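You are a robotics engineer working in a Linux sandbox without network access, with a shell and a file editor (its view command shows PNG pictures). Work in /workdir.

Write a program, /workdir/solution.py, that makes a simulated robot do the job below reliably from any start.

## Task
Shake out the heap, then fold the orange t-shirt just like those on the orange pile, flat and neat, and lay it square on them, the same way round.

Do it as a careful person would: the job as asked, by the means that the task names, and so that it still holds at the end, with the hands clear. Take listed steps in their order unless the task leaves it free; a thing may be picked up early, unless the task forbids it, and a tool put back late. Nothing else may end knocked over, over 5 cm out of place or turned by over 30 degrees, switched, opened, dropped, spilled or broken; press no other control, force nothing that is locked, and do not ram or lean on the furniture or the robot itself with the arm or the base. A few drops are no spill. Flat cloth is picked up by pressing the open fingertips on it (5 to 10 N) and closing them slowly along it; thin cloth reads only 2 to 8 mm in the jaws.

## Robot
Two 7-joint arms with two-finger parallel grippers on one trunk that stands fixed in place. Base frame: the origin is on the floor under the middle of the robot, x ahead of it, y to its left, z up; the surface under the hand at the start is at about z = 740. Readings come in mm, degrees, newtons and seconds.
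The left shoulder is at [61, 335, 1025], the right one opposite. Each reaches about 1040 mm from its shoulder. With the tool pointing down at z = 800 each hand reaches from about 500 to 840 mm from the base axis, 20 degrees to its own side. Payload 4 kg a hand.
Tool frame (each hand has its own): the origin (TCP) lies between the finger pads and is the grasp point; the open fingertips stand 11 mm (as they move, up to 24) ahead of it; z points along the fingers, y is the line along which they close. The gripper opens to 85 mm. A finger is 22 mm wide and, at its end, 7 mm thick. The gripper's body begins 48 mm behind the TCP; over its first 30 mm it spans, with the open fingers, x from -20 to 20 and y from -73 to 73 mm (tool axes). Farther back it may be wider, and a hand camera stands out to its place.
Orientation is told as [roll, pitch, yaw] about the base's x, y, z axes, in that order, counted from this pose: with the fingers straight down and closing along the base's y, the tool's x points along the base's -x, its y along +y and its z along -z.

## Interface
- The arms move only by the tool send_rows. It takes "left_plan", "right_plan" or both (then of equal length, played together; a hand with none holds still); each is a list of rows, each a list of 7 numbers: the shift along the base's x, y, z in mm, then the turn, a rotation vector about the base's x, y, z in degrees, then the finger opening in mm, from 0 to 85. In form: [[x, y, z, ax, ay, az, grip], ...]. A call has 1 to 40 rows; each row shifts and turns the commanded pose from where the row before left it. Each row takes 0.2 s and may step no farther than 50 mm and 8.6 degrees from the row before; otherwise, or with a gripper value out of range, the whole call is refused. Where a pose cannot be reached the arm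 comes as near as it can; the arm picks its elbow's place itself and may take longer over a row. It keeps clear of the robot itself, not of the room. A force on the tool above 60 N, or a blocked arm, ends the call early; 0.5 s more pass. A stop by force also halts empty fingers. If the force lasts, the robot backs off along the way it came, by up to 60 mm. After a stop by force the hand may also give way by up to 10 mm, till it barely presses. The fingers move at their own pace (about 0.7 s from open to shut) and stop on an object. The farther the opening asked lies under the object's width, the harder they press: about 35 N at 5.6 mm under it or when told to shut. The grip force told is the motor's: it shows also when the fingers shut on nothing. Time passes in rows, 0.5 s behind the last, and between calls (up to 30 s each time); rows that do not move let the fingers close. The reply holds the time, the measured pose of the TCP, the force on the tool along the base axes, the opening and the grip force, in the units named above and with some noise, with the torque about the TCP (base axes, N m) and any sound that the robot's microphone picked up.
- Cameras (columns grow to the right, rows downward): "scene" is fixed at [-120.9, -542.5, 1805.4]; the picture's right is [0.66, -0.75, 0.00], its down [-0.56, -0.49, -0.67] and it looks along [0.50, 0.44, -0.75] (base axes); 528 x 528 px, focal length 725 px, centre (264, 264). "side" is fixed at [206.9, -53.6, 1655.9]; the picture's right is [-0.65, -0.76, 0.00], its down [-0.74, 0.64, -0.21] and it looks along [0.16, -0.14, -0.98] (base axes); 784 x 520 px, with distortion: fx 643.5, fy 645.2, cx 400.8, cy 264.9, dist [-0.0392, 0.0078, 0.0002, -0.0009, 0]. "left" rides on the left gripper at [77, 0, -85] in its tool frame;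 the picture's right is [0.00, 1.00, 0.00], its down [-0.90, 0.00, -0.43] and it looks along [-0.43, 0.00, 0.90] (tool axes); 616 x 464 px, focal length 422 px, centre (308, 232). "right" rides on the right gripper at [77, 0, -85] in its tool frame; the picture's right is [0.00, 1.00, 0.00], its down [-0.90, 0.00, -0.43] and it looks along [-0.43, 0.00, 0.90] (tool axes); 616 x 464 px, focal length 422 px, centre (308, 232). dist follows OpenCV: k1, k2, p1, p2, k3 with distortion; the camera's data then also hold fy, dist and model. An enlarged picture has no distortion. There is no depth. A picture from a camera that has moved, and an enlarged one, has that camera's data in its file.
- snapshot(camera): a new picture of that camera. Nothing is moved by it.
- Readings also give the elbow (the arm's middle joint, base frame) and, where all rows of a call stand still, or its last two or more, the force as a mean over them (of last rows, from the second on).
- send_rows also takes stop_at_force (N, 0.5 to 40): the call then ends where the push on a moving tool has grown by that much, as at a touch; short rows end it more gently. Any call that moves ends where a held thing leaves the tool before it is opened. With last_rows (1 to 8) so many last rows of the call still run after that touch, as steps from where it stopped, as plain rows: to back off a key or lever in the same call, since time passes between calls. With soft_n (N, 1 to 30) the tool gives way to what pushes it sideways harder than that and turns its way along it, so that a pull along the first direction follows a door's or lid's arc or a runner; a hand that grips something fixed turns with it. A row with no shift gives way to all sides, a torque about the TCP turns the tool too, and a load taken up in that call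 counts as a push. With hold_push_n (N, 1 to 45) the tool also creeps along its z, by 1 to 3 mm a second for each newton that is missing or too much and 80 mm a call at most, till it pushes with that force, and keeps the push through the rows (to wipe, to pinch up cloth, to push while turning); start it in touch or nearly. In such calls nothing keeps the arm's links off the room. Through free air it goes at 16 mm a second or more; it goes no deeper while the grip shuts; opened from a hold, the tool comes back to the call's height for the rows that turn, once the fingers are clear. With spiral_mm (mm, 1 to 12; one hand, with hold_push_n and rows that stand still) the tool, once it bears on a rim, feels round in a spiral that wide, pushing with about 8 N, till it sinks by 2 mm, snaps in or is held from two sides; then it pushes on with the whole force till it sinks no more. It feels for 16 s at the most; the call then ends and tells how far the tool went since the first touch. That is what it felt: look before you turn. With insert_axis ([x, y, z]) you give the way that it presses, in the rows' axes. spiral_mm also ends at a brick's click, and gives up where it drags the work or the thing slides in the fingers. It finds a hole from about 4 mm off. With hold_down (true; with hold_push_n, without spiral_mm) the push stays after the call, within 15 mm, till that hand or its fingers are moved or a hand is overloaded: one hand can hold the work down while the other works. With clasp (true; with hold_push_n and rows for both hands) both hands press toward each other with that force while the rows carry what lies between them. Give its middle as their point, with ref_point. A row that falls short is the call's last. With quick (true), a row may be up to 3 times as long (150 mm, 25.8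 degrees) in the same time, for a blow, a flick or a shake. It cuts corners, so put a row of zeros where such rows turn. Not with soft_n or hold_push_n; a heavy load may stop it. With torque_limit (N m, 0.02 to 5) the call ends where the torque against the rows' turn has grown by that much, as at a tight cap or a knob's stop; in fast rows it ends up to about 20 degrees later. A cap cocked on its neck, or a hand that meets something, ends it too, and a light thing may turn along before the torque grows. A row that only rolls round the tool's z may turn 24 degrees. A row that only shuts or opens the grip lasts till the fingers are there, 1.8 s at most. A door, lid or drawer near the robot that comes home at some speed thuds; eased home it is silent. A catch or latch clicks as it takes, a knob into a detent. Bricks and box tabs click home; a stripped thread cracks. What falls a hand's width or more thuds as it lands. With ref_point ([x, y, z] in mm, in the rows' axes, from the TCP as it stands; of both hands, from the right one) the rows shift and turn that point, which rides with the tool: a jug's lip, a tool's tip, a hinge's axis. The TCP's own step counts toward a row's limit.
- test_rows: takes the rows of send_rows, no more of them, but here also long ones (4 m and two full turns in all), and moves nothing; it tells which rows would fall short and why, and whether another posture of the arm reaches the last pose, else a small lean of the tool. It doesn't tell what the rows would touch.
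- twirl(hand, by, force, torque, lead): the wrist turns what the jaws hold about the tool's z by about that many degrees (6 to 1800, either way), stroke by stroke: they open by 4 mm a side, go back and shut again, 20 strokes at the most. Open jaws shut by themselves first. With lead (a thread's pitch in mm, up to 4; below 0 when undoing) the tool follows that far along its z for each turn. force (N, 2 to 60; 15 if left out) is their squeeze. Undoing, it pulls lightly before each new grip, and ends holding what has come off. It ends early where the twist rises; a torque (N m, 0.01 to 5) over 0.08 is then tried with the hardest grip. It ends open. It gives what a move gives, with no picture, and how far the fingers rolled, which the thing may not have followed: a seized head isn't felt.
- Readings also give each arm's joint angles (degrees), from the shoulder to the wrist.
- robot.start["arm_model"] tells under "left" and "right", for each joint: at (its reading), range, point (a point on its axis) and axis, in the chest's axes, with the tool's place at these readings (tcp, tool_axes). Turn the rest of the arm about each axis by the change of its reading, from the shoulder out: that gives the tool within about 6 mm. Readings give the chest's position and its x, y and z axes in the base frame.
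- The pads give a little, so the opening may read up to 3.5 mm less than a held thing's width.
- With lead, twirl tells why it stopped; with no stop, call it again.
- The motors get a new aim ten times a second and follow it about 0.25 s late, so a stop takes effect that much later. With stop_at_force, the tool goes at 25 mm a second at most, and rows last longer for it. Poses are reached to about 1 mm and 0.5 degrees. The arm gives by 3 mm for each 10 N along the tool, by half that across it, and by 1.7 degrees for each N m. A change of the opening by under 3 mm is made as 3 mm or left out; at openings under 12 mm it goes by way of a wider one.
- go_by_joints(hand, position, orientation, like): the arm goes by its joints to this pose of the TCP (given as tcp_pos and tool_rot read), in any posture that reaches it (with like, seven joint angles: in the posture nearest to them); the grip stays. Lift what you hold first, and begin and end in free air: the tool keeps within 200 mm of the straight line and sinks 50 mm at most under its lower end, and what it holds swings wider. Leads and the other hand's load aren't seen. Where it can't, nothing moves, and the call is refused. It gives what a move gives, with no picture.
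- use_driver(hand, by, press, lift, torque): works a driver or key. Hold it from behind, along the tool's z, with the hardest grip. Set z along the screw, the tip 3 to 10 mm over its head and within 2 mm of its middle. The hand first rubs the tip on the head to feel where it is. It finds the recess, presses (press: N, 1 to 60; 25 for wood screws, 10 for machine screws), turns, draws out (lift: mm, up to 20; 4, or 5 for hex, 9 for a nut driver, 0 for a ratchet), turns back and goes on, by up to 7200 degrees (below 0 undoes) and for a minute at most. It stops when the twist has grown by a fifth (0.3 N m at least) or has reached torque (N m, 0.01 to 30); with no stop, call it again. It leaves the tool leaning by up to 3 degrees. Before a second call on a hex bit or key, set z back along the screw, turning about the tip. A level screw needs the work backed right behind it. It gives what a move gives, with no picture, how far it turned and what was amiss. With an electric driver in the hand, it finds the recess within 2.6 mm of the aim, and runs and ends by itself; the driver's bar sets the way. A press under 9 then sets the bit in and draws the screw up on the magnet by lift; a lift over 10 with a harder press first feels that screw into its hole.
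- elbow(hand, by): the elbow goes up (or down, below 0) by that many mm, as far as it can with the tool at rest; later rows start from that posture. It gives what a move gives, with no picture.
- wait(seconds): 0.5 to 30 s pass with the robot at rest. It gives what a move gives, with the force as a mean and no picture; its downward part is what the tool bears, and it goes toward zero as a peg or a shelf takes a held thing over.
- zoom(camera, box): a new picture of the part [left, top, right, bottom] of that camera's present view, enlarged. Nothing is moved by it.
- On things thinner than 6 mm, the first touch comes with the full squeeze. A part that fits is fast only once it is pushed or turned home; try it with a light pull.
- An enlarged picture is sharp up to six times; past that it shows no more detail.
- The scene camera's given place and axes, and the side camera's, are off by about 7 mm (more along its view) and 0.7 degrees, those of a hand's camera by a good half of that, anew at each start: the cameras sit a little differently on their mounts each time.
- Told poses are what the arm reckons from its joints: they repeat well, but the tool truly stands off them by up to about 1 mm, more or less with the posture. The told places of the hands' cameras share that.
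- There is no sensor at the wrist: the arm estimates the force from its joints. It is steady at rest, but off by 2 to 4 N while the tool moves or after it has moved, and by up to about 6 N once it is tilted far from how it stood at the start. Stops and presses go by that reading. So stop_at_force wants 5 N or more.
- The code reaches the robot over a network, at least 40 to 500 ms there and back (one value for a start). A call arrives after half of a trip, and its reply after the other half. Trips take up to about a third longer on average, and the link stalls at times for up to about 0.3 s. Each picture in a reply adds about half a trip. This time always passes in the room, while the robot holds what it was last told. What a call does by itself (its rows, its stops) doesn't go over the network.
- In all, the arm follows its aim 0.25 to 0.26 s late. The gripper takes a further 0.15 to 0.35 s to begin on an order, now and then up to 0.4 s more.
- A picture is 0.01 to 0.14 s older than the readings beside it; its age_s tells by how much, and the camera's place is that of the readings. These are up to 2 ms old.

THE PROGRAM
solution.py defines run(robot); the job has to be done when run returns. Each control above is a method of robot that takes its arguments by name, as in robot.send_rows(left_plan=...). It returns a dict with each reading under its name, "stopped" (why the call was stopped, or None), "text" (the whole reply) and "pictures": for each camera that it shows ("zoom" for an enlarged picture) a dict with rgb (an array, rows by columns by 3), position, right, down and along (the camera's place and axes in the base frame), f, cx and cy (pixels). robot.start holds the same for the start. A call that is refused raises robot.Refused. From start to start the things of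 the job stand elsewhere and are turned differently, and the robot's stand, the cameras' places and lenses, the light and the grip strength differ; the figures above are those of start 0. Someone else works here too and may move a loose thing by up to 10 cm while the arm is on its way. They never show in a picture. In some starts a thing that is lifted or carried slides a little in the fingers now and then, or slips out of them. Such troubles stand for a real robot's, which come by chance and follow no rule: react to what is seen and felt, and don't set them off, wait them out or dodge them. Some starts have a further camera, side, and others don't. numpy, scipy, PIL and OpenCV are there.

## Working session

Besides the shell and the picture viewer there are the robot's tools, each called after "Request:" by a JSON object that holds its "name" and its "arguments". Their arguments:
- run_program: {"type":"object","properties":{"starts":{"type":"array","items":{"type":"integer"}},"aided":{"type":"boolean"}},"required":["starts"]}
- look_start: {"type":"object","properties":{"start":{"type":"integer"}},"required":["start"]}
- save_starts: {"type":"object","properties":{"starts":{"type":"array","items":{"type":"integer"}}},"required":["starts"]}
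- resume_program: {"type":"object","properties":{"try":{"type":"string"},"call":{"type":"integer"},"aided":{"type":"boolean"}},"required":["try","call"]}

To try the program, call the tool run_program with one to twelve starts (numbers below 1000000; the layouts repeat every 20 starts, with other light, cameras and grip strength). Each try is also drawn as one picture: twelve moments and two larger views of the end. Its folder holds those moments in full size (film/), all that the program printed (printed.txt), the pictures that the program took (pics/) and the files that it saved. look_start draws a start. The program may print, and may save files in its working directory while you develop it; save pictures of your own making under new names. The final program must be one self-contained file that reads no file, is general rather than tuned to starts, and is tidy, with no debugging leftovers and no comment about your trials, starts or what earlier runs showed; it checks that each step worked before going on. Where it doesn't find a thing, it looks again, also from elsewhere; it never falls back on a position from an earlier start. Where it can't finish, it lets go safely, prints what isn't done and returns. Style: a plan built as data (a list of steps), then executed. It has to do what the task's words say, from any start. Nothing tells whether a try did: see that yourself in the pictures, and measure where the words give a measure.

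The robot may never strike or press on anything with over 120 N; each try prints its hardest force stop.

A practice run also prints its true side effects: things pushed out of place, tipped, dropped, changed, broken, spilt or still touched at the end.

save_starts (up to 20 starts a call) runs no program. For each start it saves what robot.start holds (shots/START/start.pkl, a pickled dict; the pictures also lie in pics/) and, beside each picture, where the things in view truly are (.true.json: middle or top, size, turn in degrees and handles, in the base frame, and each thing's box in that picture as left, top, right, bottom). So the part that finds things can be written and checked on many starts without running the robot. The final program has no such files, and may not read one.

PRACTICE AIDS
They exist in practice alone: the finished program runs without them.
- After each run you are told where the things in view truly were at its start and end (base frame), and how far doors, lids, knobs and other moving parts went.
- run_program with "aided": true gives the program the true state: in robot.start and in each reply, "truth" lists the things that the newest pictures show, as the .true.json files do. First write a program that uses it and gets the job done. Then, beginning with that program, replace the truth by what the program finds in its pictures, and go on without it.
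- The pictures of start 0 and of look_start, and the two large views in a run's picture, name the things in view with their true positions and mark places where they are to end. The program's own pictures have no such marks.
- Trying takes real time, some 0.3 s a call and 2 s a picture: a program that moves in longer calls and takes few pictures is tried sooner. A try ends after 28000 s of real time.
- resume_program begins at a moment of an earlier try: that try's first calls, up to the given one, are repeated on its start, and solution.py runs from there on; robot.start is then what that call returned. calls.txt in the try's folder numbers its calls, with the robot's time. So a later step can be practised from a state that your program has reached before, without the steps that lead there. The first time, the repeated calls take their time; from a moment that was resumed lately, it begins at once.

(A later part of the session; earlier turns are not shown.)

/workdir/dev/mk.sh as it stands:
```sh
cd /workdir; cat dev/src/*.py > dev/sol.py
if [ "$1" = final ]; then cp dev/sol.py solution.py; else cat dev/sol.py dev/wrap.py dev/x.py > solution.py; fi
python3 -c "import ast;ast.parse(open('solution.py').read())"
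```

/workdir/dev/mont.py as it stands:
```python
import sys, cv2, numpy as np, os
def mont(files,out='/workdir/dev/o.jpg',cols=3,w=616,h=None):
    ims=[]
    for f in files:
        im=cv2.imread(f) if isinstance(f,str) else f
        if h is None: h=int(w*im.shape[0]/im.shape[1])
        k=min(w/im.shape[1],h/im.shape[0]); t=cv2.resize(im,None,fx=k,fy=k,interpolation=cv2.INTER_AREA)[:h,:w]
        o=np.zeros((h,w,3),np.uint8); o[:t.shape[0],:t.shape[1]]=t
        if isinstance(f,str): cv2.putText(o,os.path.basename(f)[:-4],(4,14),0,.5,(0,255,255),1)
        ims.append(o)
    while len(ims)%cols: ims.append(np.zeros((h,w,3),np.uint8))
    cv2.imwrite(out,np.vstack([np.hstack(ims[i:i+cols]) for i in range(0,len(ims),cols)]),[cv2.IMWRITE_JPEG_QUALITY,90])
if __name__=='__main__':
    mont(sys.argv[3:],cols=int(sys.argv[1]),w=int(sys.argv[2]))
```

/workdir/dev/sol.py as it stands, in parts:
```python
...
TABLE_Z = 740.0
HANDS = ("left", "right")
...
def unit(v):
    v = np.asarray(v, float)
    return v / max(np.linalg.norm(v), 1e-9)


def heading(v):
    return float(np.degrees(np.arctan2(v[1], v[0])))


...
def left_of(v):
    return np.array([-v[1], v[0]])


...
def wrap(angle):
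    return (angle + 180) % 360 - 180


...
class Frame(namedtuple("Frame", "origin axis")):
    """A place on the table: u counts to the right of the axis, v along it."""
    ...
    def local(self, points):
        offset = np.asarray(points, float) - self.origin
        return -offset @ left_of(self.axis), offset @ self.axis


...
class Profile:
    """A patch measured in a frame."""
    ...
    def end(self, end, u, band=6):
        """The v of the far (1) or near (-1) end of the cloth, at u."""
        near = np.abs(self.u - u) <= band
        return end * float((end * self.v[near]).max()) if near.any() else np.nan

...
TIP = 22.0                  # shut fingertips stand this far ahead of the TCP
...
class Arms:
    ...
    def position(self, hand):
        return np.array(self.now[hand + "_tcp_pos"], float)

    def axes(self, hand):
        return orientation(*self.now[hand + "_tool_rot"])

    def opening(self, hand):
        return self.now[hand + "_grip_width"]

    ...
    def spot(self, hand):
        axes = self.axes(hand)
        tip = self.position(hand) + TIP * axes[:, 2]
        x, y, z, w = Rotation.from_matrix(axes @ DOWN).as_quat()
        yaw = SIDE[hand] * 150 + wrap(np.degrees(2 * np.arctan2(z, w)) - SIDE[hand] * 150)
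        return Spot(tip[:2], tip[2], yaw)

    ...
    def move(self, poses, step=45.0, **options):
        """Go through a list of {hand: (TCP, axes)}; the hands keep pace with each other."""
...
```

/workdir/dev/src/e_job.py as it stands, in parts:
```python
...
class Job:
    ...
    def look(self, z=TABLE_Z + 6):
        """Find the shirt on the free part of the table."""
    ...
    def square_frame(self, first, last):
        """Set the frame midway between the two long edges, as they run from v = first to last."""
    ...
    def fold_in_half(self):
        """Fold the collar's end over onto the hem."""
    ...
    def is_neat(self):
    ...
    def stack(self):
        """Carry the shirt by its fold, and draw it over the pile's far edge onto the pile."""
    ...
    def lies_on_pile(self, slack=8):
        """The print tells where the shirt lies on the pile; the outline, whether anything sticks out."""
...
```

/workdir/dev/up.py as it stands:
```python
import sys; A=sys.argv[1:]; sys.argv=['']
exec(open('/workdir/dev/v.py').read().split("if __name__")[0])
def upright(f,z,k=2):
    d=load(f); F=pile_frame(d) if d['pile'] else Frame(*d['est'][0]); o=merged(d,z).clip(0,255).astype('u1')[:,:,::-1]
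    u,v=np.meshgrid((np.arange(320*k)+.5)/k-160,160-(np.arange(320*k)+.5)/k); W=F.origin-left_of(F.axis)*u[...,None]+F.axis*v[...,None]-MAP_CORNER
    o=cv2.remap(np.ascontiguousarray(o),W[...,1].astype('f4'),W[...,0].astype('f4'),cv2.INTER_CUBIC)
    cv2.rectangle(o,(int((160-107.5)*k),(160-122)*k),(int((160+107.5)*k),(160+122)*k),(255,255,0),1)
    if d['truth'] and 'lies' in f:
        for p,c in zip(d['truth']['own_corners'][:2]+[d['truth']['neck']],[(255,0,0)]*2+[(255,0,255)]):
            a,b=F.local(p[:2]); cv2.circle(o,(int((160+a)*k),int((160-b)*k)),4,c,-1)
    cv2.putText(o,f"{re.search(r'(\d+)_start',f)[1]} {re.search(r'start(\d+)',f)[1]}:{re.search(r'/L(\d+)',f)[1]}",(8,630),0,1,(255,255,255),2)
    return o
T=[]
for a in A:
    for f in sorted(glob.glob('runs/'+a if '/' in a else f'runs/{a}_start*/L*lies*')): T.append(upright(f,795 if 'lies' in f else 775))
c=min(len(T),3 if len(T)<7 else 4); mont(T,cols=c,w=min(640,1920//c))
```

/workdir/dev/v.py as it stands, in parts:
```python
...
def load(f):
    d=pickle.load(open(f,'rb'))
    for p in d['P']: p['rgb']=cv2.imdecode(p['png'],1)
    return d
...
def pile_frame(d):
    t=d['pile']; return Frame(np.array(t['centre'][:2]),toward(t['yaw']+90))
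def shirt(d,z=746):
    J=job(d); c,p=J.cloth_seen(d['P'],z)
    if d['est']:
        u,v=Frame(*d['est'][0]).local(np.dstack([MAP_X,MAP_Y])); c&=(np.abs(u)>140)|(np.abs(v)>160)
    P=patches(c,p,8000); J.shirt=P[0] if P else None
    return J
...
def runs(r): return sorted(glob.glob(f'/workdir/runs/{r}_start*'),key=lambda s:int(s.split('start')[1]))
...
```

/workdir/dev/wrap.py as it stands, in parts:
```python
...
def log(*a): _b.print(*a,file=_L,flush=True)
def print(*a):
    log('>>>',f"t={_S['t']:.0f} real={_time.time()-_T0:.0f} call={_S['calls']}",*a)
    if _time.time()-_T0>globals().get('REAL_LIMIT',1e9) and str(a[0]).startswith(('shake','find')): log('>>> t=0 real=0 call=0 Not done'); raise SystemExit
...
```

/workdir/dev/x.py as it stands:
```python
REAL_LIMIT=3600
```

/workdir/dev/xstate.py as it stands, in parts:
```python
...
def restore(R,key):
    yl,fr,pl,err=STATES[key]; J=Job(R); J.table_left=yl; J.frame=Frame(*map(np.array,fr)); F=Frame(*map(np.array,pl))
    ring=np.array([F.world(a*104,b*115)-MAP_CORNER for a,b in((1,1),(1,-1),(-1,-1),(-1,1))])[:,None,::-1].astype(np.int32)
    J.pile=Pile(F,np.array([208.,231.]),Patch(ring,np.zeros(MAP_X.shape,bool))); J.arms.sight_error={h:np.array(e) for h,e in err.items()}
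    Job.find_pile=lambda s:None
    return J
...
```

```bash
cd /workdir; cat dev/v.py | head -60; cat dev/xstate.py dev/xbase.py; cat > dev/sk.py <<'E'
import sys; A=sys.argv[1:]; sys.argv=['']
exec(open('/workdir/dev/v.py').read().split("if __name__")[0])
for r in A:
  for dd in runs(r):
    F_=sorted(glob.glob(dd+'/L*')); last=None
    for k,f in enumerate(F_):
        if 'in_half' in f: last=k
        if 'lies_on' in f and last is not None:
            d=load(F_[last]); J=shirt(d,755); B=Frame(J.shirt.centre,-J.frame.axis); S=Profile(J.shirt,B); t=d['truth']
            us=np.arange(-70,71,10); sk=np.degrees(np.polyfit(us,[S.end(-1,u) for u in us],1)[0])
            hem=B.local(np.array(t['own_corners'])[:2,:2]); neck=B.local(t['neck'][:2]); cuff=B.local(np.array(t['own_corners'])[2:,:2])
            J.frame=B; J.square_frame(-90,70); rel=wrap(heading(J.frame.axis)-heading(B.axis))
            e=load(f); T=pile_frame(e); t2=e['truth']; hem2=T.local(np.array(t2['own_corners'])[:2,:2]); neck2=T.local(t2['neck'][:2]);cuff2=T.local(np.array(t2['own_corners'])[2:,:2])
            print(f"{dd[-12:]} skew {sk:5.1f} frame {rel:5.1f} pileyaw {heading(T.axis):4.0f} table neck {neck[0]:4.0f} hem {np.round(hem[0])} {np.round(hem[1])} cuff {np.round(cuff[0])} | pile neck {neck2[0]:4.0f} hem {np.round(hem2[0])} {np.round(hem2[1])} cuff {np.round(cuff2[0])} scissor {neck[0]-hem[0].mean():4.0f} -> {neck2[0]-hem2[0].mean():4.0f}")
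            last=None
E
python3 dev/sk.py 032 033 034 035 036 037 2>&1 | tail -30
```

```text
import sys,glob,pickle,re; sys.path.insert(0,'/workdir/dev')
from mont import mont
exec(open('/workdir/dev/sol.py').read())
np.set_printoptions(precision=1,suppress=True)
def px(p): return int(round(p[1]-MAP_CORNER[1])),int(round(p[0]-MAP_CORNER[0]))
def load(f):
    d=pickle.load(open(f,'rb'))
    for p in d['P']: p['rgb']=cv2.imdecode(p['png'],1)
    return d
def job(d):
    J=Job.__new__(Job); J.table_left=d['yl']; J.frame=d['frame'] and Frame(*d['frame']); J.random=np.random.default_rng(1); return J
def pile_frame(d):
    t=d['pile']; return Frame(np.array(t['centre'][:2]),toward(t['yaw']+90))
def shirt(d,z=746):
    J=job(d); c,p=J.cloth_seen(d['P'],z)
    if d['est']:
        u,v=Frame(*d['est'][0]).local(np.dstack([MAP_X,MAP_Y])); c&=(np.abs(u)>140)|(np.abs(v)>160)
    P=patches(c,p,8000); J.shirt=P[0] if P else None
    return J
def merged(d,z=746):
    a,b=[top_view(p,z) for p in d['P'][:2]]
    q=d['P'][0]; m=np.zeros(q['rgb'].shape,'u1'); m[285:,:165]=255; m[285:,435:]=255
    k=top_view({**q,'rgb':m},z)>100
    return np.where(k,b,a)
def tile(f,fit=True,txt=None):
    d=load(f)
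    if d['hand']=='right':
        z=795 if 'lies' in d['name'] else 780
        o=np.ascontiguousarray(merged(d,z).clip(0,255).astype('u1')[:,:,::-1])
        if d['pile']:
            F=pile_frame(d); cv2.polylines(o,[np.array([px(F.world(a*107.5,b*122)) for a,b in((1,1),(1,-1),(-1,-1),(-1,1))])],True,(255,255,0),1); c=F.origin
        else: c=np.array(d['P'][0]['position'][:2])
        if d['truth']:
            for p in d['truth']['corners']: cv2.circle(o,px(p),3,(255,0,0),-1)
        o=np.pad(o,((200,200),(200,200),(0,0))); a,b=px(c)
        o=cv2.resize(o[b:b+400,a:a+400][::-1,::-1],(640,640))
    else:
        o=np.ascontiguousarray(merged(d).clip(0,255).astype('u1')[:,:,::-1]); yc=(d['yl'] or 300)-300; extra=''
        if fit and d['yl'] and d['name']=='shake_out':
            J=shirt(d)
            if J.shirt:
                L=Lie(J.shirt); extra=f' {L.error:.1f}'
                if L.error<14: cv2.polylines(o,[np.array([px(p) for p in np.vstack(L.drape.folded(*PATTERN_EDGE.T)).T])],True,(255,255,255),2)
        if d['truth']:
            for p,c in zip(d['truth']['own_corners']+[d['truth']['neck']],[(255,0,0)]*2+[(0,255,0)]*2+[(255,0,255)]): cv2.circle(o,px(p),6,c,-1)
        o=np.ascontiguousarray(o[30:670,px((0,yc-320))[0]:px((0,yc+320))[0]][::-1,::-1])
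        d['name']+=extra
    o=np.ascontiguousarray(o)
    cv2.putText(o,txt or f"{re.search(r'start(\d+)',f)[1]}:{re.search(r'/L(\d+)',f)[1]} {d['name']}",(8,630),0,1.2,(255,255,255),3)
    return o
def runs(r): return sorted(glob.glob(f'/workdir/runs/{r}_start*'),key=lambda s:int(s.split('start')[1]))
if __name__=='__main__':
    r,pat,cols=sys.argv[1],sys.argv[2],int(sys.argv[3]); rows=len(sys.argv)>4
    T=[]
    for d in runs(r):
        t=[tile(f) for f in sorted(glob.glob(d+'/L*.pkl')) if re.search(pat,f)]
        if rows: t=(t+[np.zeros((640,640,3),'u1')]*cols)[:cols]
        T+=t
    mont(T,cols=cols,w=min(640,1920//cols))
STATES={431.8:(286.0,([490.579,215.2175],[0.00621783,-0.99998067]),([384.011,-469.828],[0.9988007,0.04896082]),{'left':[-1.58,-0.108],'right':[-1.594,-1.555]}),
 'b':(244.0,([479.332,173.948],[0.03007548,-0.99954763]),([472.157,-493.276],[0.96296402,0.26962992]),{'left':[3.214,-0.02],'right':[-2.63,0.416]}),
 'c':(196.0,([494.603,122.008],[-0.01076787,-0.99994202]),([374.365,-554.496],[0.99109823,0.1331326]),{'left':[2.61,1.87],'right':[-2.92,-1.12]}),
 'd':(196.0,([478.044,123.692],[0.04241209,-0.9991002]),([423.842,-546.247],[0.93632916,0.35112348]),{'left':[-6.83,2.49],'right':[-2.36,-2.76]})}
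def restore(R,key):
    yl,fr,pl,err=STATES[key]; J=Job(R); J.table_left=yl; J.frame=Frame(*map(np.array,fr)); F=Frame(*map(np.array,pl))
    ring=np.array([F.world(a*104,b*115)-MAP_CORNER for a,b in((1,1),(1,-1),(-1,-1),(-1,1))])[:,None,::-1].astype(np.int32)
    J.pile=Pile(F,np.array([208.,231.]),Patch(ring,np.zeros(MAP_X.shape,bool))); J.arms.sight_error={h:np.array(e) for h,e in err.items()}
    Job.find_pile=lambda s:None
    return J
def peek(J,name,point,half=110):
    p=J.arms.robot.start['pictures']['scene'] if 'scene' in J.arms.robot.start.get('pictures',{}) else J.arms.robot.snapshot(camera='scene')['pictures']['scene']
    o=np.array(point)-p['position']; c=o@p['right']/(o@p['along'])*p['f']+p['cx']; r=o@p['down']/(o@p['along'])*p['f']+p['cy']
    c=np.clip(c,half,528-half); r=np.clip(r,half,528-half)
    z=J.arms.robot.zoom(camera='scene',box=[int(c-half),int(r-half),int(c+half),int(r+half)])['pictures']['zoom']; cv2.imwrite(name+'.png',z['rgb'][:,:,::-1])
def side_views(J):
    A=J.arms; F=J.pile.frame
    for k,(hand,d,yaw) in enumerate((('left',(0,1),90),)):
        # camera low at the left side, looking toward -y
        ax=Rotation.from_euler('x',-45,degrees=True).as_matrix()@orientation(0,0,270)
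        pos=np.r_[F.origin+[0,300],880]
        A.travel([{hand:Spot(pos[:2]+[0,60],950,200)}],within=np.inf)
        A.move([{hand:(pos,ax)}])
        p=A.robot.snapshot(camera=hand)['pictures'][hand]; cv2.imwrite(f'side{_S["n"]}.png',p['rgb'][:,:,::-1])
    A.go_home(['left'])
def resume(R,yl,stage):
    J=Job(R); J.table_left=yl; J.arms.go_home(); J.find_pile(); J.look(TABLE_Z+8)
    if stage=='strip':
        F,size=box_of(J.shirt); ax=F.axis if size[1]>size[0] else left_of(F.axis); ax=ax*-np.sign(ax[1])
        J.frame=Frame(F.origin-ax*max(size)/2,ax)
    if stage=='package':
        J.look(TABLE_Z+15); F,size=box_of(J.shirt); ax=F.axis if abs(F.axis[1])>.7 else left_of(F.axis)
        J.frame=Frame(F.origin,ax*np.sign(ax[1])); J.square_frame(-90,70)
    return J
/032_start20 skew   3.4 frame   1.7 pileyaw   15 table neck   -6 hem [-18.  23.] [103. 104.] cuff [-67.   3.] | pile neck   -9 hem [-14.  67.] [124. 131.] cuff [-24.   1.] scissor   -8 ->  -36
/032_start22 skew  -0.8 frame  -1.2 pileyaw    8 table neck    5 hem [-20.  17.] [105.  95.] cuff [-53.  23.] | pile neck  -13 hem [-14.  39.] [118. 117.] cuff [-22.  13.] scissor    7 ->  -25
/032_start23 skew   0.3 frame   0.6 pileyaw   21 table neck   -4 hem [-7. 31.] [111. 101.] cuff [-33. -35.] | pile neck  -20 hem [-32.  46.] [123. 128.] cuff [-22. -43.] scissor  -16 ->  -27
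/032_start26 skew  -0.9 frame  -0.4 pileyaw   -9 table neck    3 hem [-19.  24.] [111. 102.] cuff [-57.  40.] | pile neck  -29 hem [-19.  59.] [135. 130.] cuff [-29.  23.] scissor    0 ->  -49
/032_start30 skew  -1.1 frame  -2.3 pileyaw   -5 table neck    1 hem [-10.  39.] [109. 103.] cuff [-39.  14.] | pile neck   -7 hem [ 4. 55.] [124. 127.] cuff [-9.  9.] scissor  -13 ->  -36
/032_start32 skew   3.6 frame   1.4 pileyaw    5 table neck   -6 hem [-23.  19.] [105. 102.] cuff [-58.  36.] | pile neck  -23 hem [-3. 45.] [116. 122.] cuff [-43.  31.] scissor   -5 ->  -44
/032_start33 skew  -1.0 frame   0.7 pileyaw    4 table neck   -0 hem [-8. 19.] [98. 93.] cuff [-48.  20.] | pile neck  -14 hem [-27.  65.] [114.  85.] cuff [-6. -8.] scissor   -6 ->  -33
/032_start39 skew  -0.2 frame   1.7 pileyaw   -8 table neck   -9 hem [-20.  29.] [111.  99.] cuff [-15.  27.] | pile neck  -14 hem [-9. 60.] [126. 132.] cuff [13. 23.] scissor  -13 ->  -40
/033_start32 skew   2.5 frame   1.4 pileyaw    5 table neck   -7 hem [-21.  22.] [103.  99.] cuff [-69.  32.] | pile neck  -17 hem [ 5. 48.] [102. 103.] cuff [-38.  31.] scissor   -8 ->  -44
/034_start32 skew  -7.6 frame  -6.7 pileyaw    5 table neck    8 hem [-5. 37.] [108.  99.] cuff [-67.  28.] | pile neck   -9 hem [-14.  44.] [107. 105.] cuff [-29.  25.] scissor   -8 ->  -24
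/035_start32 skew  -3.7 frame  -3.6 pileyaw    5 table neck    7 hem [-14.  28.] [107. 100.] cuff [-60.  32.] | pile neck  -10 hem [-4. 37.] [ 99. 101.] cuff [-57.  28.] scissor    0 ->  -26
/036_start32 skew  -3.0 frame  -3.1 pileyaw    5 table neck    2 hem [-11.  31.] [106.  99.] cuff [-64.  24.] | pile neck  -18 hem [-10.  35.] [106. 102.] cuff [-42.  17.] scissor   -8 ->  -30
037_start100 skew  -3.0 frame  -4.5 pileyaw   15 table neck   -1 hem [-31.  10.] [104. 100.] cuff [-76.  48.] | pile neck  -24 hem [-41.  35.] [106. 100.] cuff [-67.  32.] scissor   10 ->  -21
037_start101 skew  -9.7 frame  -8.8 pileyaw   13 table neck   12 hem [ 3. 31.] [114.  89.] cuff [-38.  63.] | pile neck  -17 hem [-3. 63.] [120. 111.] cuff [-9. 38.] scissor   -5 ->  -47
037_start102 skew  -4.7 frame  -5.5 pileyaw    8 table neck    2 hem [-9. 24.] [103.  95.] cuff [-76.  36.] | pile neck  -24 hem [-2. 45.] [95. 99.] cuff [-58.  30.] scissor   -5 ->  -45
037_start104 skew  -8.7 frame -10.3 pileyaw    5 table neck   31 hem [ 1. 36.] [113. 106.] cuff [11.  6.] | pile neck   -6 hem [-29.  31.] [116. 116.] cuff [14.  3.] scissor   12 ->   -7
037_start106 skew  -7.9 frame  -9.1 pileyaw   -9 table neck    9 hem [-0. 39.] [111.  96.] cuff [-77.  33.] | pile neck  -19 hem [-26.  29.] [128. 100.] cuff [-66.  16.] scissor  -10 ->  -20
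037_start109 skew   4.0 frame   4.4 pileyaw   -6 table neck    5 hem [-24.   2.] [105. 114.] cuff [ -2. -34.] | pile neck    0 hem [-25.  44.] [103. 132.] cuff [  5. -36.] scissor   16 ->   -9
037_start110 skew   2.1 frame   0.8 pileyaw   -5 table neck  -14 hem [-20.  14.] [106. 104.] cuff [-70. -31.] | pile neck  -12 hem [-26.  56.] [110. 117.] cuff [-47. -38.] scissor  -11 ->  -27
037_start111 skew  -2.0 frame  -1.6 pileyaw   14 table neck    1 hem [-28.  19.] [ 99. 100.] cuff [-39.  47.] | pile neck  -10 hem [-20.  36.] [90. 88.] cuff [-34.  44.] scissor    6 ->  -18
```

```bash
cd /workdir; cat > dev/xr.py <<'E'
def _run(R):
    J=restore(R,431.8); J.look(TABLE_Z+8); J.fold_in_half(); print('neat',J.is_neat()); J.stack(); print('on pile',J.lies_on_pile())
E
cat dev/xstate.py dev/xbase.py dev/xr.py > dev/x.py; echo 'SHORT_OF_HEM.update(left=-6,right=26)' >> dev/x.py; bash dev/mk.sh; ls runs | tail -3; grep -n "^166\|^ *166" runs/032_start32/calls.txt
```

```text
037_start109
037_start110
037_start111
166:166 431.8 s send_rows
```

Request:
{"name": "resume_program", "arguments": {"try": "032_start32", "call": 166, "aided": true}}

```text
start 32: the program ran to its end; ended at 530 s after 34 calls; force stops 0; side effects: none; picture: runs/038_start32/film.png
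truly, at the start (base frame, mm): orange t-shirt middle [418.0, -38.0, 775.0], its own corners (two of the hem, then the upper outer ends) [[499.0, -42.0, 742.0], [423.0, -61.0, 741.0], [401.0, 60.0, 741.0], [479.0, -111.0, 743.0]], the middle of its top edge [327.0, 15.0, 741.0], 17% lying open; folded orange t-shirt middle [383.0, -469.0, 771.0], turned -85.0 degrees; folded orange t-shirt middle [395.0, -461.0, 750.0], turned -88.0 degrees
truly, at the end (base frame, mm): orange t-shirt middle [380.0, -470.0, 793.0], its own corners (two of the hem, then the upper outer ends) [[501.0, -462.0, 791.0], [507.0, -526.0, 786.0], [445.0, -436.0, 794.0], [391.0, -482.0, 790.0]], the middle of its top edge [495.0, -456.0, 794.0], 28% lying open; folded orange t-shirt middle [383.0, -469.0, 771.0], turned -85.0 degrees; folded orange t-shirt middle [395.0, -461.0, 750.0], turned -88.0 degrees; yellow plug middle [439.0, -849.0, 745.0], turned -90.0 degrees
truly, parts that move: door lever turns from 0 (shut) to 40 (open) degrees: -0 at the start, -0 to -0 on the way, -0 at the end
t 529.5
```

```bash
cd /workdir; python3 dev/sk.py 038; python3 dev/m.py 038; grep '>>>' runs/038_start32/log.txt; python3 dev/up.py 036 038 '038_start32/L*half*'
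```

```text
/038_start32 skew -11.9 frame -10.2 pileyaw    5 table neck   14 hem [ 5. 48.] [112.  98.] cuff [-66.  18.] | pile neck   -3 hem [ 3. 68.] [118. 119.] cuff [-27.  14.] scissor  -13 ->  -39
32:02 PACK 204x234 fill 0.92 v[-114,120] print [  8. -13.   3.] w [197, 202, 197] | hem v[111. 105.] neck [-1. 86.] c[-4. -6.] top 784.0
32:03 PILE seen u[-107,112] v[-115,129] print [  4. -16.  -1.] | est-true [1. 1.] -2.2 | corners u[-101.   86.  118.  -70.] v[ -97. -116.  108.  138.] c[ 1. -3.] hem u,v[  3.  68. 118. 119.] neck [ -3. 113.] top 816.0
>>> t=484 real=94 call=20 neat None
>>> t=530 real=212 call=34 on pile None
```

View /workdir/dev/o.jpg

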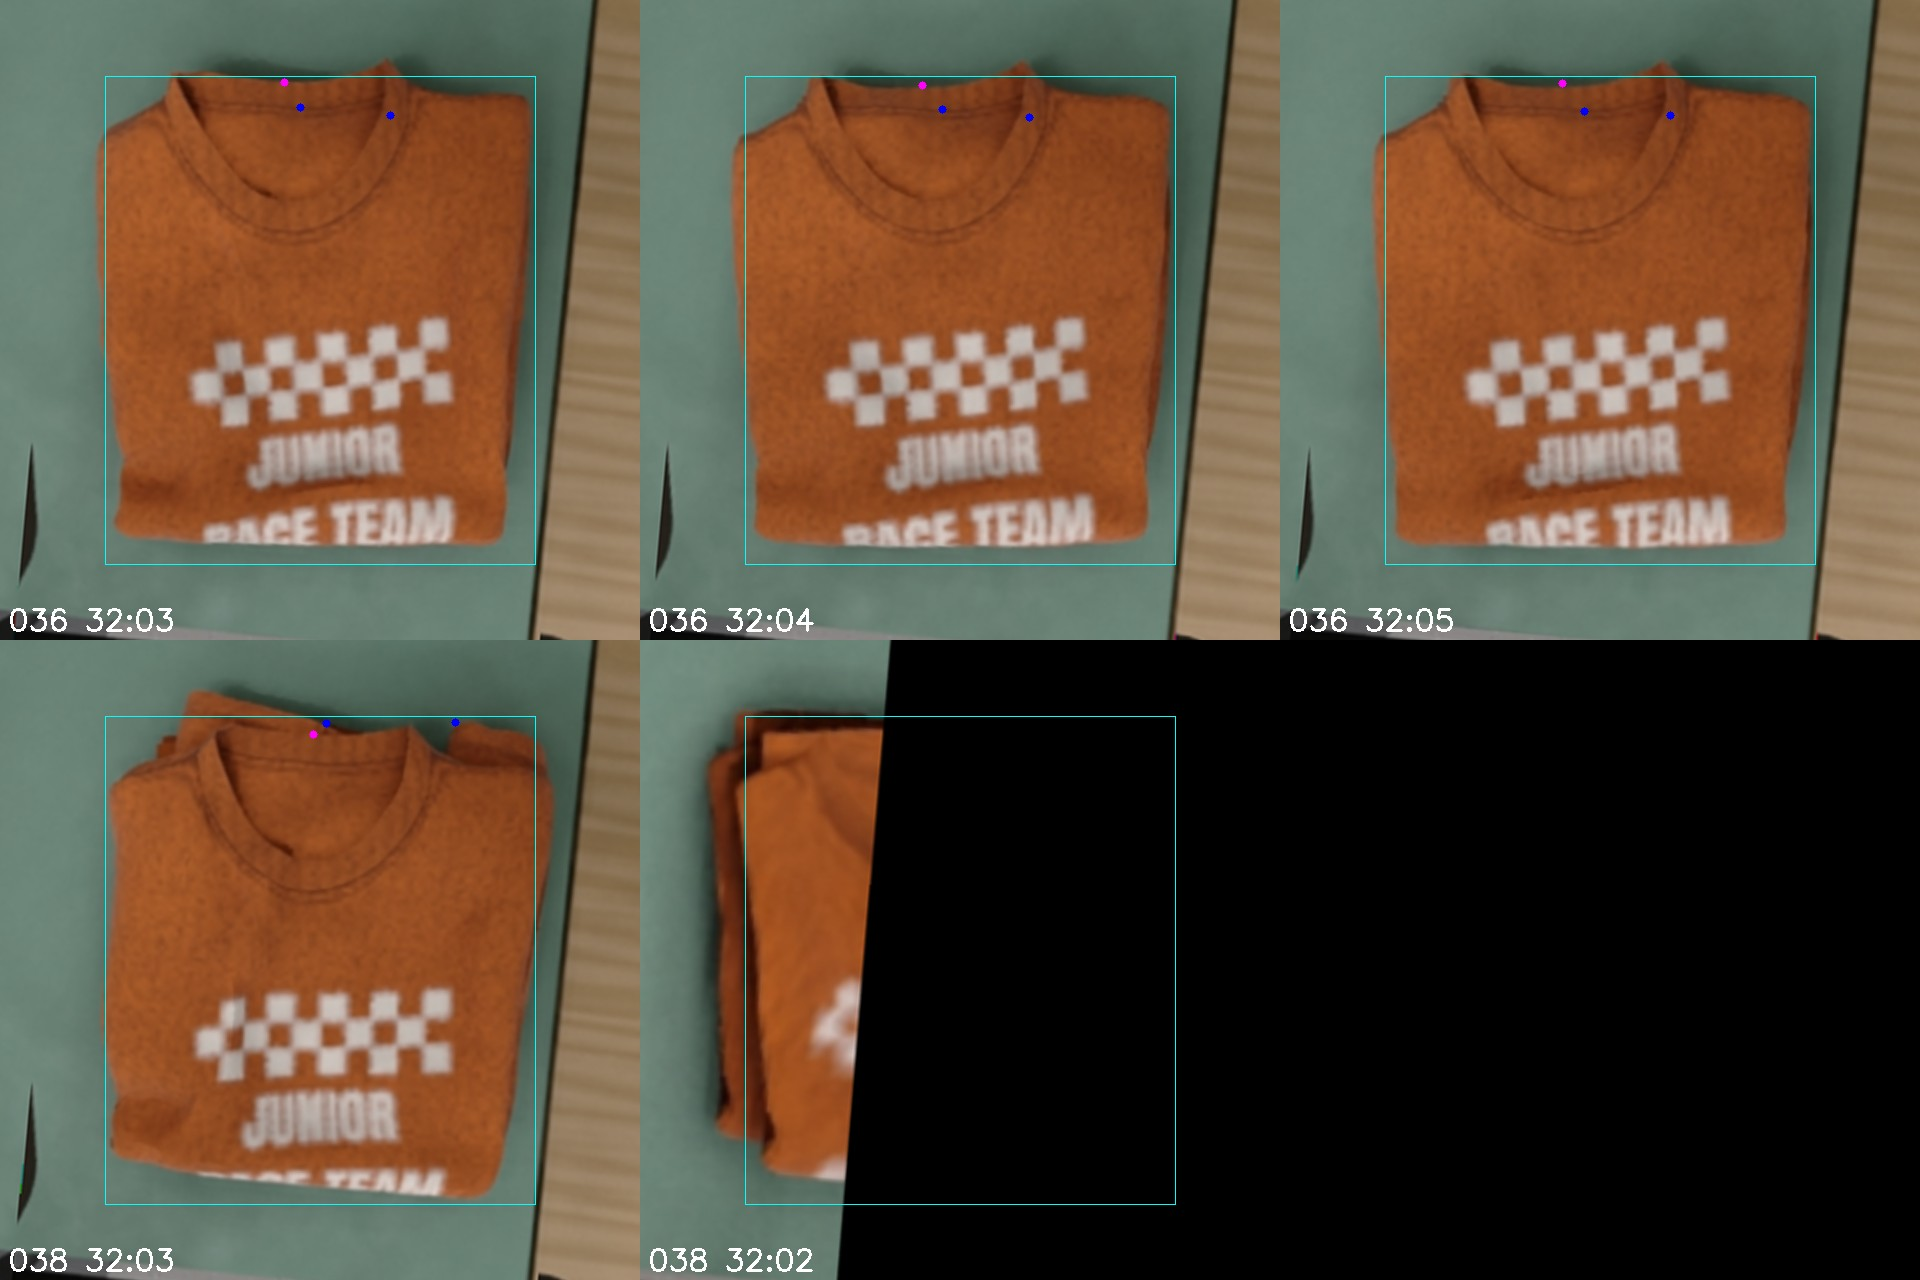

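```bash
cd /workdir; for s in 100 101 102 104 106 109 110 111; do echo == $s; grep -E '<stack|stack ' runs/037_start$s/log.txt | grep -v 'find_pile' | grep -E 'close_on<pinch<stack t|travel<stack' | sed 's/ j\[[^]]*\]//g; s/ r=[0-9]*//' | cut -c1-230; done
```

```text
== 100
#298  travel<close_on<pinch<stack t=748.7  | l [413   1 788] [  0   0 177] F[-0.9, 0.7, -0.7] w45.2 | r [573  -7 788] [  0   0 177] F[0.6, -0.7, -1.6] w45.2 
#299  sink<close_on<pinch<stack t=750.7  | l [413   0 770] [  0   0 177] F[0.0, 0.6, 3.8] w45.2 | r [574  -6 769] [  0   0 177] F[0.0, 0.1, 1.9] w45.2 
#300  close_on<pinch<stack t=754.4  | l [416  19 772] [  0   1 177] F[-0.2, -0.4, 8.8] w6.0 | r [576  14 770] [ -1   0 177] F[-1.1, -1.4, 10.2] w6.5 
#301  travel<stack t=762.5  | l [ 565 -368 1036] [-18  37  99] F[2.8, -2.6, -0.4] w5.7 | r [ 607 -533 1036] [-17  12 103] F[-0.8, 2.6, -1.0] w5.7 
#302  travel<stack t=767.3  | l [ 366 -426  824] [ 12  23 105] F[1.9, -0.6, 0.8] w5.7 | r [ 407 -592  826] [  0   0 105] F[1.1, 0.9, 0.8] w5.7 
== 101
#206  travel<close_on<pinch<stack t=560.2  | l [391  40 788] [   0    0 -170] F[0.1, 1.6, -0.8] w45.2 | r [549  64 788] [   0    0 -170] F[1.1, -1.2, -0.4] w44.7 
#207  sink<close_on<pinch<stack t=562.2  | l [391  39 771] [   0    0 -170] F[1.6, 0.4, 5.4] w45.5 | r [549  64 774] [   0    0 -170] F[-0.3, -2.2, 1.6] w45.2 
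#208  close_on<pinch<stack t=565.7  | l [387  58 772] [   0    0 -170] F[0.0, -0.1, 7.8] w6.7 | r [547  84 773] [   0    0 -170] F[1.1, -3.3, 8.5] w6.7 
#209  travel<stack t=574.8  | l [ 504 -324 1039] [-11  27 100] F[0.6, 0.9, -1.1] w5.5 | r [ 541 -489 1044] [ -9   5 102] F[0.7, 0.3, -0.3] w6.1 
#210  travel<stack t=579.6  | l [ 303 -377  824] [ 13  11 103] F[3.0, 1.1, 2.3] w5.5 | r [ 330 -540  825] [  0   0 102] F[1.6, 0.0, 0.9] w6.1 
== 102
#196  travel<close_on<pinch<stack t=466.4  | l [400 -50 788] [  0   0 176] F[0.4, -1.9, 0.7] w45.2 | r [559 -62 788] [  0   0 175] F[1.7, -0.7, -0.5] w45.2 
#197  sink<close_on<pinch<stack t=468.3  | l [400 -51 770] [  0   0 175] F[0.8, -1.6, 3.0] w45.2 | r [559 -62 770] [  0   0 175] F[1.0, 1.5, 2.7] w45.2 
#198  close_on<pinch<stack t=472.4  | l [403 -32 772] [  0   1 175] F[1.0, -1.9, 7.8] w7.2 | r [562 -39 771] [  0   0 175] F[1.4, 0.5, 10.1] w7.2 
#199  travel<stack t=481.1  | l [ 482 -443 1034] [-19  41  91] F[2.4, -4.2, 0.0] w6.4 | r [ 510 -617 1041] [-3  3 97] F[0.2, 5.4, -0.4] w6.4 
#200  travel<stack t=485.6  | l [ 280 -473  824] [11 27 97] F[2.1, -1.7, 0.9] w6.4 | r [ 297 -643  825] [ 0  0 97] F[1.5, 2.2, -0.9] w6.4 
== 104
#248  travel<close_on<pinch<stack t=615.7  | l [396  60 788] [  0   0 169] F[-0.4, -1.4, -0.6] w45.2 | r [552  24 789] [  0   0 169] F[1.6, -1.0, -0.6] w45.2 
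#249  sink<close_on<pinch<stack t=617.5  | l [396  61 770] [  0   0 169] F[-1.0, -0.1, 3.9] w45.6 | r [552  23 770] [  0   0 169] F[-0.1, 0.2, 2.4] w45.2 
#250  close_on<pinch<stack t=620.7  | l [401  80 772] [  0   0 169] F[-0.3, -4.0, 7.3] w4.6 | r [557  44 770] [  0   0 169] F[-1.0, -1.8, 8.9] w5.3 
#251  travel<stack t=630.1  | l [ 615 -364 1022] [-29  36  86] F[1.0, -2.6, 1.3] w4.2 | r [ 632 -535 1034] [-18   7  93] F[-0.9, 0.6, 0.2] w4.2 
#252  travel<stack t=635.3  | l [ 423 -387  821] [ 6 24 94] F[-0.3, -3.3, 1.7] w4.2 | r [ 428 -555  825] [ 0  0 95] F[0.8, -1.3, 0.5] w3.4 
== 106
#193  travel<close_on<pinch<stack t=524.7  | l [398  63 787] [  0   0 171] F[0.0, 0.6, 1.0] w44.7 | r [557  39 788] [  0   0 170] F[0.5, 1.1, 3.3] w45.2 
#194  sink<close_on<pinch<stack t=526.8  | l [399  63 770] [  0   0 171] F[0.0, 0.3, 2.1] w45.2 | r [557  39 771] [  0   0 170] F[0.6, 1.2, 3.4] w45.5 
#195  close_on<pinch<stack t=530.8  | l [403  80 772] [  0   0 171] F[-0.4, -3.2, 9.8] w6.1 | r [561  59 772] [  0   0 170] F[0.2, 1.1, 8.8] w7.5 
#196  travel<stack t=540.3  | l [ 565 -379 1024] [-32  28  72] F[-1.3, -1.7, -0.8] w4.9 | r [ 541 -550 1026] [-10   3  80] F[2.7, 3.1, 1.8] w6.7 
#197  travel<stack t=545.3  | l [ 374 -355  823] [ 6 16 80] F[1.5, -0.6, 1.6] w4.3 | r [ 345 -518  823] [ 0  0 80] F[0.6, 1.9, 0.5] w6.7 
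== 109
#465  travel<close_on<pinch<stack t=1195.5  | l [422 -61 788] [   0    0 -178] F[-0.5, -0.3, 0.2] w45.1 | r [582 -58 788] [   0    0 -178] F[-0.9, 1.2, -1.3] w44.9 
#466  sink<close_on<pinch<stack t=1197.5  | l [423 -61 769] [   0    0 -178] F[-2.9, -0.7, 2.3] w45.6 | r [584 -58 770] [   0    0 -178] F[-0.8, 1.5, 1.3] w45.1 
#467  close_on<pinch<stack t=1201.2  | l [423 -41 770] [   0    0 -178] F[-1.2, -0.3, 7.9] w7.2 | r [584 -38 771] [   0    0 -178] F[-1.8, -0.6, 8.8] w6.8 
#468  travel<stack t=1210.0  | l [ 556 -464 1022] [-42  41  68] F[-1.8, -0.7, -1.6] w4.8 | r [ 547 -636 1032] [-13   6  84] F[-1.3, 3.4, -0.4] w4.8 
#469  travel<stack t=1214.0  | l [ 363 -450  822] [ 1 30 82] F[-1.8, 0.4, 0.5] w4.3 | r [ 344 -619  825] [ 0  0 85] F[-0.3, 2.2, 0.4] w4.8 
== 110
#473  travel<close_on<pinch<stack t=1349.4  | l [421  33 787] [   0    0 -178] F[-2.1, 1.2, 1.2] w45.2 | r [580  43 786] [   0    0 -178] F[-3.5, -0.6, -0.9] w45.2 
#474  sink<close_on<pinch<stack t=1351.5  | l [421  33 770] [   0    0 -178] F[-0.5, 2.1, 5.4] w45.6 | r [580  43 770] [   0    0 -178] F[-3.3, -0.9, 1.5] w45.2 
#475  close_on<pinch<stack t=1355.0  | l [421  52 772] [   0    0 -178] F[1.0, -0.8, 8.1] w7.2 | r [582  63 771] [  -1    0 -178] F[-3.1, -5.2, 9.6] w7.6 
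#476  travel<stack t=1364.2  | l [ 502 -378 1042] [-24  28  79] F[0.7, -2.4, -0.8] w6.1 | r [ 494 -549 1039] [-2  1 85] F[-1.7, 0.7, -0.2] w6.5 
#477  travel<stack t=1369.3  | l [ 297 -365  824] [11 12 85] F[0.7, -1.2, 0.8] w5.5 | r [ 281 -529  825] [ 0  0 85] F[-2.6, -1.2, -1.0] w6.5 
== 111
#313  travel<close_on<pinch<stack t=848.9  | l [424  54 788] [  0   0 178] F[-1.8, 0.6, 1.6] w44.8 | r [584  44 789] [  0   0 177] F[0.0, -1.6, 0.5] w45.2 
#314  sink<close_on<pinch<stack t=850.9  | l [424  53 771] [  0   0 178] F[-2.4, 1.8, 4.0] w45.2 | r [585  46 770] [  0   0 177] F[-1.0, -1.4, 3.5] w45.6 
#315  close_on<pinch<stack t=854.8  | l [426  73 772] [  0   1 177] F[-1.2, 2.5, 7.7] w6.5 | r [587  66 771] [  0   0 178] F[-1.1, -2.8, 8.3] w6.5 
#316  travel<stack t=863.6  | l [ 588 -336 1026] [-18  34  98] F[-0.3, -0.3, 0.4] w5.1 | r [ 627 -501 1031] [-14   8 102] F[-0.9, -0.4, 1.5] w5.5 
#317  travel<stack t=867.7  | l [ 396 -388  823] [ 11  20 104] F[-0.3, 0.2, 2.7] w5.1 | r [ 431 -552  825] [  0   0 104] F[0.0, -0.2, 0.3] w5.5 
```

```bash
cd /workdir; cat > dev/xprobe.py <<'E'
def probe(A,tag):
    A.robot.snapshot(camera='scene'); t=_S['truth']; l,r=A.spot('left'),A.spot('right')
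    ax=left_of(unit(r.point-l.point)); F=Frame((l.point+r.point)/2,ax)
    P=np.array(t['own_corners']+[t['neck'],t['centre']]); u,v=F.local(P[:,:2]); z=P[:,2]-(l.z+r.z)/2
    L=np.hypot(v,z)
    log('PROBE',tag,f"hem u{np.round(u[:2])} L{np.round(L[:2])} cuff u{np.round(u[2:4])} L{np.round(L[2:4])} neck u{u[4]:.0f} L{L[4]:.0f} c {u[5]:.0f} scissor {u[4]-u[:2].mean():.0f} w {A.opening('left')} {A.opening('right')}")
_tr=Arms.travel
def _travel(s,way,*a,**k):
    import sys
    if sys._getframe(1).f_code.co_name!='stack': return _tr(s,way,*a,**k)
    probe(s,'begin')
    for i,w in enumerate(way): _tr(s,[w],*a,**k); probe(s,i)
Arms.travel=_travel
E
cat dev/xstate.py dev/xbase.py dev/xr.py dev/xprobe.py > dev/x.py; echo 'SHORT_OF_HEM.update(left=4,right=8)' >> dev/x.py; bash dev/mk.sh
```

```text
(no output)
```

Request:
{"name": "resume_program", "arguments": {"try": "032_start32", "call": 166, "aided": true}}

```text
start 32: the program ran to its end; ended at 550 s after 58 calls; force stops 0; side effects: none; picture: runs/039_start32/film.png
truly, at the start (base frame, mm): orange t-shirt middle [418.0, -38.0, 775.0], its own corners (two of the hem, then the upper outer ends) [[499.0, -42.0, 742.0], [423.0, -61.0, 741.0], [401.0, 60.0, 741.0], [479.0, -111.0, 743.0]], the middle of its top edge [327.0, 15.0, 741.0], 17% lying open; folded orange t-shirt middle [383.0, -469.0, 771.0], turned -85.0 degrees; folded orange t-shirt middle [395.0, -461.0, 750.0], turned -88.0 degrees
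truly, at the end (base frame, mm): orange t-shirt middle [376.0, -469.0, 794.0], its own corners (two of the hem, then the upper outer ends) [[484.0, -460.0, 789.0], [480.0, -511.0, 788.0], [437.0, -417.0, 799.0], [393.0, -498.0, 792.0]], the middle of its top edge [500.0, -447.0, 788.0], 27% lying open; folded orange t-shirt middle [383.0, -469.0, 771.0], turned -85.0 degrees; folded orange t-shirt middle [395.0, -461.0, 750.0], turned -88.0 degrees; yellow plug middle [439.0, -849.0, 745.0], turned -90.0 degrees
truly, parts that move: door lever turns from 0 (shut) to 40 (open) degrees: -0 at the start, -0 to -0 on the way, -0 at the end
t 549.5
```

```bash
cd /workdir; python3 dev/sk.py 039; python3 dev/m.py 039; grep '>>>\|PROBE' runs/039_start32/log.txt; grep 'travel<stack\|_travel<stack' runs/039_start32/log.txt | sed 's/ j\[[^]]*\]//g; s/ r=[0-9]*//' | cut -c1-200
```

```text
/039_start32 skew  -3.5 frame  -3.6 pileyaw    5 table neck    2 hem [-13.  28.] [100.  93.] cuff [-67.  28.] | pile neck  -12 hem [-0. 50.] [101.  93.] cuff [-47.  30.] scissor   -6 ->  -37
32:02 PACK 199x242 fill 0.91 v[-114,128] print [10.  1.  4.] w [198, 196, 188] | hem v[99. 95.] neck [ -5. 120.] c[-4. -5.] top 783.0
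32:03 PILE seen u[-111,104] v[-117,128] print [ 6. -3.  2.] | est-true [1. 1.] -2.2 | corners u[ -98.   93.  111. -108.] v[-104. -114.  103.   88.] c[-1. -7.] hem u,v[ -0.  50. 101.  93.] neck [-12. 118.] top 817.0
>>> t=486 real=123 call=20 neat None
PROBE begin hem u[-21.  21.] L[183. 180.] cuff u[-70.  29.] L[107.  72.] neck u-9 L205 c -5 scissor -9 w 8.8 8.4
PROBE 0 hem u[-24.  19.] L[180. 178.] cuff u[-70.  30.] L[103.  71.] neck u-12 L203 c -5 scissor -10 w 7.6 7.1
PROBE 1 hem u[-40.   1.] L[167. 171.] cuff u[-79.  24.] L[97. 77.] neck u-32 L190 c -12 scissor -12 w 7.6 7.1
PROBE 2 hem u[-39.   1.] L[161. 169.] cuff u[-73.  27.] L[115.  86.] neck u-33 L181 c -9 scissor -14 w 7.6 6.9
PROBE 3 hem u[-20.  35.] L[216. 209.] cuff u[-57.  26.] L[144. 106.] neck u-14 L218 c -3 scissor -22 w 7.6 6.9
PROBE 4 hem u[-20.  33.] L[218. 204.] cuff u[-54.  27.] L[143. 104.] neck u-11 L216 c -2 scissor -18 w 7.6 6.9
PROBE 5 hem u[-7. 37.] L[206. 208.] cuff u[-48.  25.] L[144. 106.] neck u-16 L206 c -1 scissor -30 w 7.6 6.9
PROBE begin hem u[-5. 38.] L[206. 208.] cuff u[-49.  25.] L[144. 106.] neck u-16 L207 c -1 scissor -32 w 7.6 6.9
PROBE 0 hem u[-4. 37.] L[197. 193.] cuff u[-49.  24.] L[149. 107.] neck u-18 L208 c -1 scissor -34 w 7.6 6.9
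PROBE 1 hem u[-2. 40.] L[190. 187.] cuff u[-51.  25.] L[149. 108.] neck u-22 L212 c -2 scissor -41 w 7.6 6.9
PROBE 2 hem u[-6. 41.] L[173. 172.] cuff u[-52.  28.] L[144. 107.] neck u-24 L206 c -2 scissor -42 w 7.1 6.9
PROBE 3 hem u[-5. 41.] L[171. 169.] cuff u[-53.  28.] L[136.  98.] neck u-24 L202 c -2 scissor -42 w 7.1 6.9
PROBE 4 hem u[-7. 42.] L[183. 179.] cuff u[-53.  28.] L[143.  95.] neck u-21 L205 c -3 scissor -39 w 7.1 6.9
PROBE 5 hem u[-6. 45.] L[194. 187.] cuff u[-52.  27.] L[148. 102.] neck u-20 L211 c -2 scissor -39 w 7.1 6.9
>>> t=550 real=351 call=58 on pile None
#25  travel<_travel<stack t=499.1  | l [404  61 797] [  0   0 178] F[2.1, 1.7, -0.3] w7.6 | r [566  45 795] [ -7  -7 178] F[0.3, 0.0, -0.2] w7.1 
#27  travel<_travel<stack t=501.4  | l [385 110 840] [  0   0 151] F[0.7, 2.3, -1.4] w7.6 | r [528  28 839] [ -6 -14 152] F[1.7, 0.3, -0.5] w7.1 
#29  travel<_travel<stack t=504.1  | l [426 193 914] [  0   0 116] F[1.9, 0.2, -2.1] w7.6 | r [498  45 915] [  3 -10 116] F[0.0, -0.3, -0.3] w6.9 
#31  travel<_travel<stack t=506.5  | l [523 215 988] [ 0  0 90] F[-0.7, 0.5, -1.7] w7.6 | r [522  55 989] [ 0  0 90] F[0.3, -0.5, -0.3] w6.9 
#33  travel<_travel<stack t=508.6  | l [ 550  216 1051] [-12   3  90] F[1.8, -0.5, -1.1] w7.6 | r [ 549   51 1054] [-12 -10  91] F[1.3, 0.3, -1.6] w6.9 
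#35  travel<_travel<stack t=514.2  | l [ 499 -374 1044] [-19  30  88] F[1.6, 0.4, -1.5] w7.6 | r [ 514 -542 1052] [-4  2 93] F[0.5, 2.1, -0.9] w6.9 
#38  travel<_travel<stack t=517.0  | l [ 501 -374  996] [-17  27  89] F[0.4, 0.2, 0.2] w7.6 | r [ 515 -544 1000] [ 0  0 93] F[0.8, 0.8, 0.9] w6.9 
#40  travel<_travel<stack t=519.0  | l [ 460 -376  989] [-11  26  90] F[1.0, -0.2, 1.1] w7.6 | r [ 472 -545  994] [ 0  0 93] F[1.8, 1.3, 1.0] w6.9 
#42  travel<_travel<stack t=521.3  | l [ 398 -380  951] [-3 23 91] F[-0.1, -0.5, 1.2] w7.1 | r [ 406 -549  953] [ 0  0 93] F[0.9, 0.8, -1.7] w6.9 
#44  travel<_travel<stack t=524.0  | l [ 339 -385  883] [ 6 18 92] F[1.2, 0.9, -0.6] w7.1 | r [ 343 -552  885] [ 0  0 93] F[0.5, -0.2, 1.4] w6.9 
#46  travel<_travel<stack t=526.1  | l [ 312 -388  836] [10 15 93] F[0.4, 1.8, 0.3] w7.1 | r [ 315 -554  838] [ 0  0 93] F[1.4, 0.1, -0.9] w6.9 
#48  travel<_travel<stack t=528.0  | l [ 292 -389  824] [11 14 92] F[2.8, 1.6, 1.4] w7.1 | r [ 294 -554  824] [ 0  0 93] F[1.7, -0.6, 2.1] w6.9 
```

```bash
cd /workdir; cat > dev/xp2.py <<'E'
def probe(A,tag):
    A.robot.snapshot(camera='scene'); t=_S['truth']; l,r=A.spot('left'),A.spot('right')
    ax=left_of(unit(r.point-l.point)); F=Frame((l.point+r.point)/2,ax)
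    P=np.array(t['own_corners']+[t['neck'],t['centre']]); u,v=F.local(P[:,:2]); z=P[:,2]-(l.z+r.z)/2
    log('PROBE',f"{tag:14s} hem u{np.round(u[:2])} z{np.round(z[:2])} v{np.round(v[:2])} cuff u{np.round(u[2:4])} neck u{u[4]:.0f} z{z[4]:.0f} v{v[4]:.0f} scissor {u[4]-u[:2].mean():.0f} w {A.opening('left')} {A.opening('right')}")
_tr=Arms.travel
def _travel(s,way,*a,**k):
    import sys
    if sys._getframe(1).f_code.co_name!='stack': return _tr(s,way,*a,**k)
    _tr(s,way[:-1],*a,**k); probe(s,'hang')
    base={h:(s.position(h)+TIP*s.axes(h)[:,2],s.axes(h)) for h in HANDS}
    def to(tag,L=(0,0,0),R=(0,0,0),dl=(0,0,0),dr=(0,0,0)):
        g={}
        for h,r,d in (('left',L,dl),('right',R,dr)):
            ax=Rotation.from_rotvec(r,degrees=True).as_matrix()@base[h][1]; g[h]=(base[h][0]+d-(TIP-12)*base[h][1][:,2]-12*ax[:,2],ax)
        try: s.move([g],20); probe(s,tag)
        except Setback as e: log('PROBE',tag,e)
    to('Rfwd25',R=(0,-25,0)); to('base'); to('Lfwd25',L=(0,-25,0)); to('base')
    to('Raside30',R=(30,0,0)); to('base'); to('Laside30',L=(-30,0,0)); to('both30',L=(-30,0,0),R=(30,0,0)); to('base')
    to('Ryaw+20',R=(0,0,20)); to('Ryaw-20',R=(0,0,-20)); to('Lyaw+20',L=(0,0,20)); to('Lyaw-20',L=(0,0,-20)); to('base')
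    to('Rup15',dr=(0,0,15)); to('Lup15',dl=(0,0,15)); to('base'); to('span-10',dl=(0,-5,0),dr=(0,5,0)); to('span+8',dl=(0,4,0),dr=(0,-4,0)); to('base')
    raise SystemExit
Arms.travel=_travel
E
cat dev/xstate.py dev/xbase.py dev/xr.py dev/xp2.py > dev/x.py; echo 'SHORT_OF_HEM.update(left=4,right=8)' >> dev/x.py; bash dev/mk.sh
```

```text
(no output)
```

Request:
{"name": "resume_program", "arguments": {"try": "032_start32", "call": 166, "aided": true}}

```text
start 32: the program ran to its end; ended at 545 s after 65 calls; force stops 0; side effects: club tee is still touched; picture: runs/040_start32/film.png
truly, at the start (base frame, mm): orange t-shirt middle [418.0, -38.0, 775.0], its own corners (two of the hem, then the upper outer ends) [[499.0, -42.0, 742.0], [423.0, -61.0, 741.0], [401.0, 60.0, 741.0], [479.0, -111.0, 743.0]], the middle of its top edge [327.0, 15.0, 741.0], 17% lying open; folded orange t-shirt middle [383.0, -469.0, 771.0], turned -85.0 degrees; folded orange t-shirt middle [395.0, -461.0, 750.0], turned -88.0 degrees
truly, at the end (base frame, mm): orange t-shirt middle [556.0, 146.0, 920.0], its own corners (two of the hem, then the upper outer ends) [[550.0, 179.0, 793.0], [525.0, 103.0, 799.0], [567.0, 165.0, 855.0], [542.0, 136.0, 885.0]], the middle of its top edge [587.0, 165.0, 807.0], 9% lying open; door lever middle [872.0, 462.0, 1021.0], turned to -0.0 degrees (shut 0.0, open 40.0)
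truly, parts that move: door lever turns from 0 (shut) to 40 (open) degrees: -0 at the start, -0 to -0 on the way, -0 at the end
t 544.2
```

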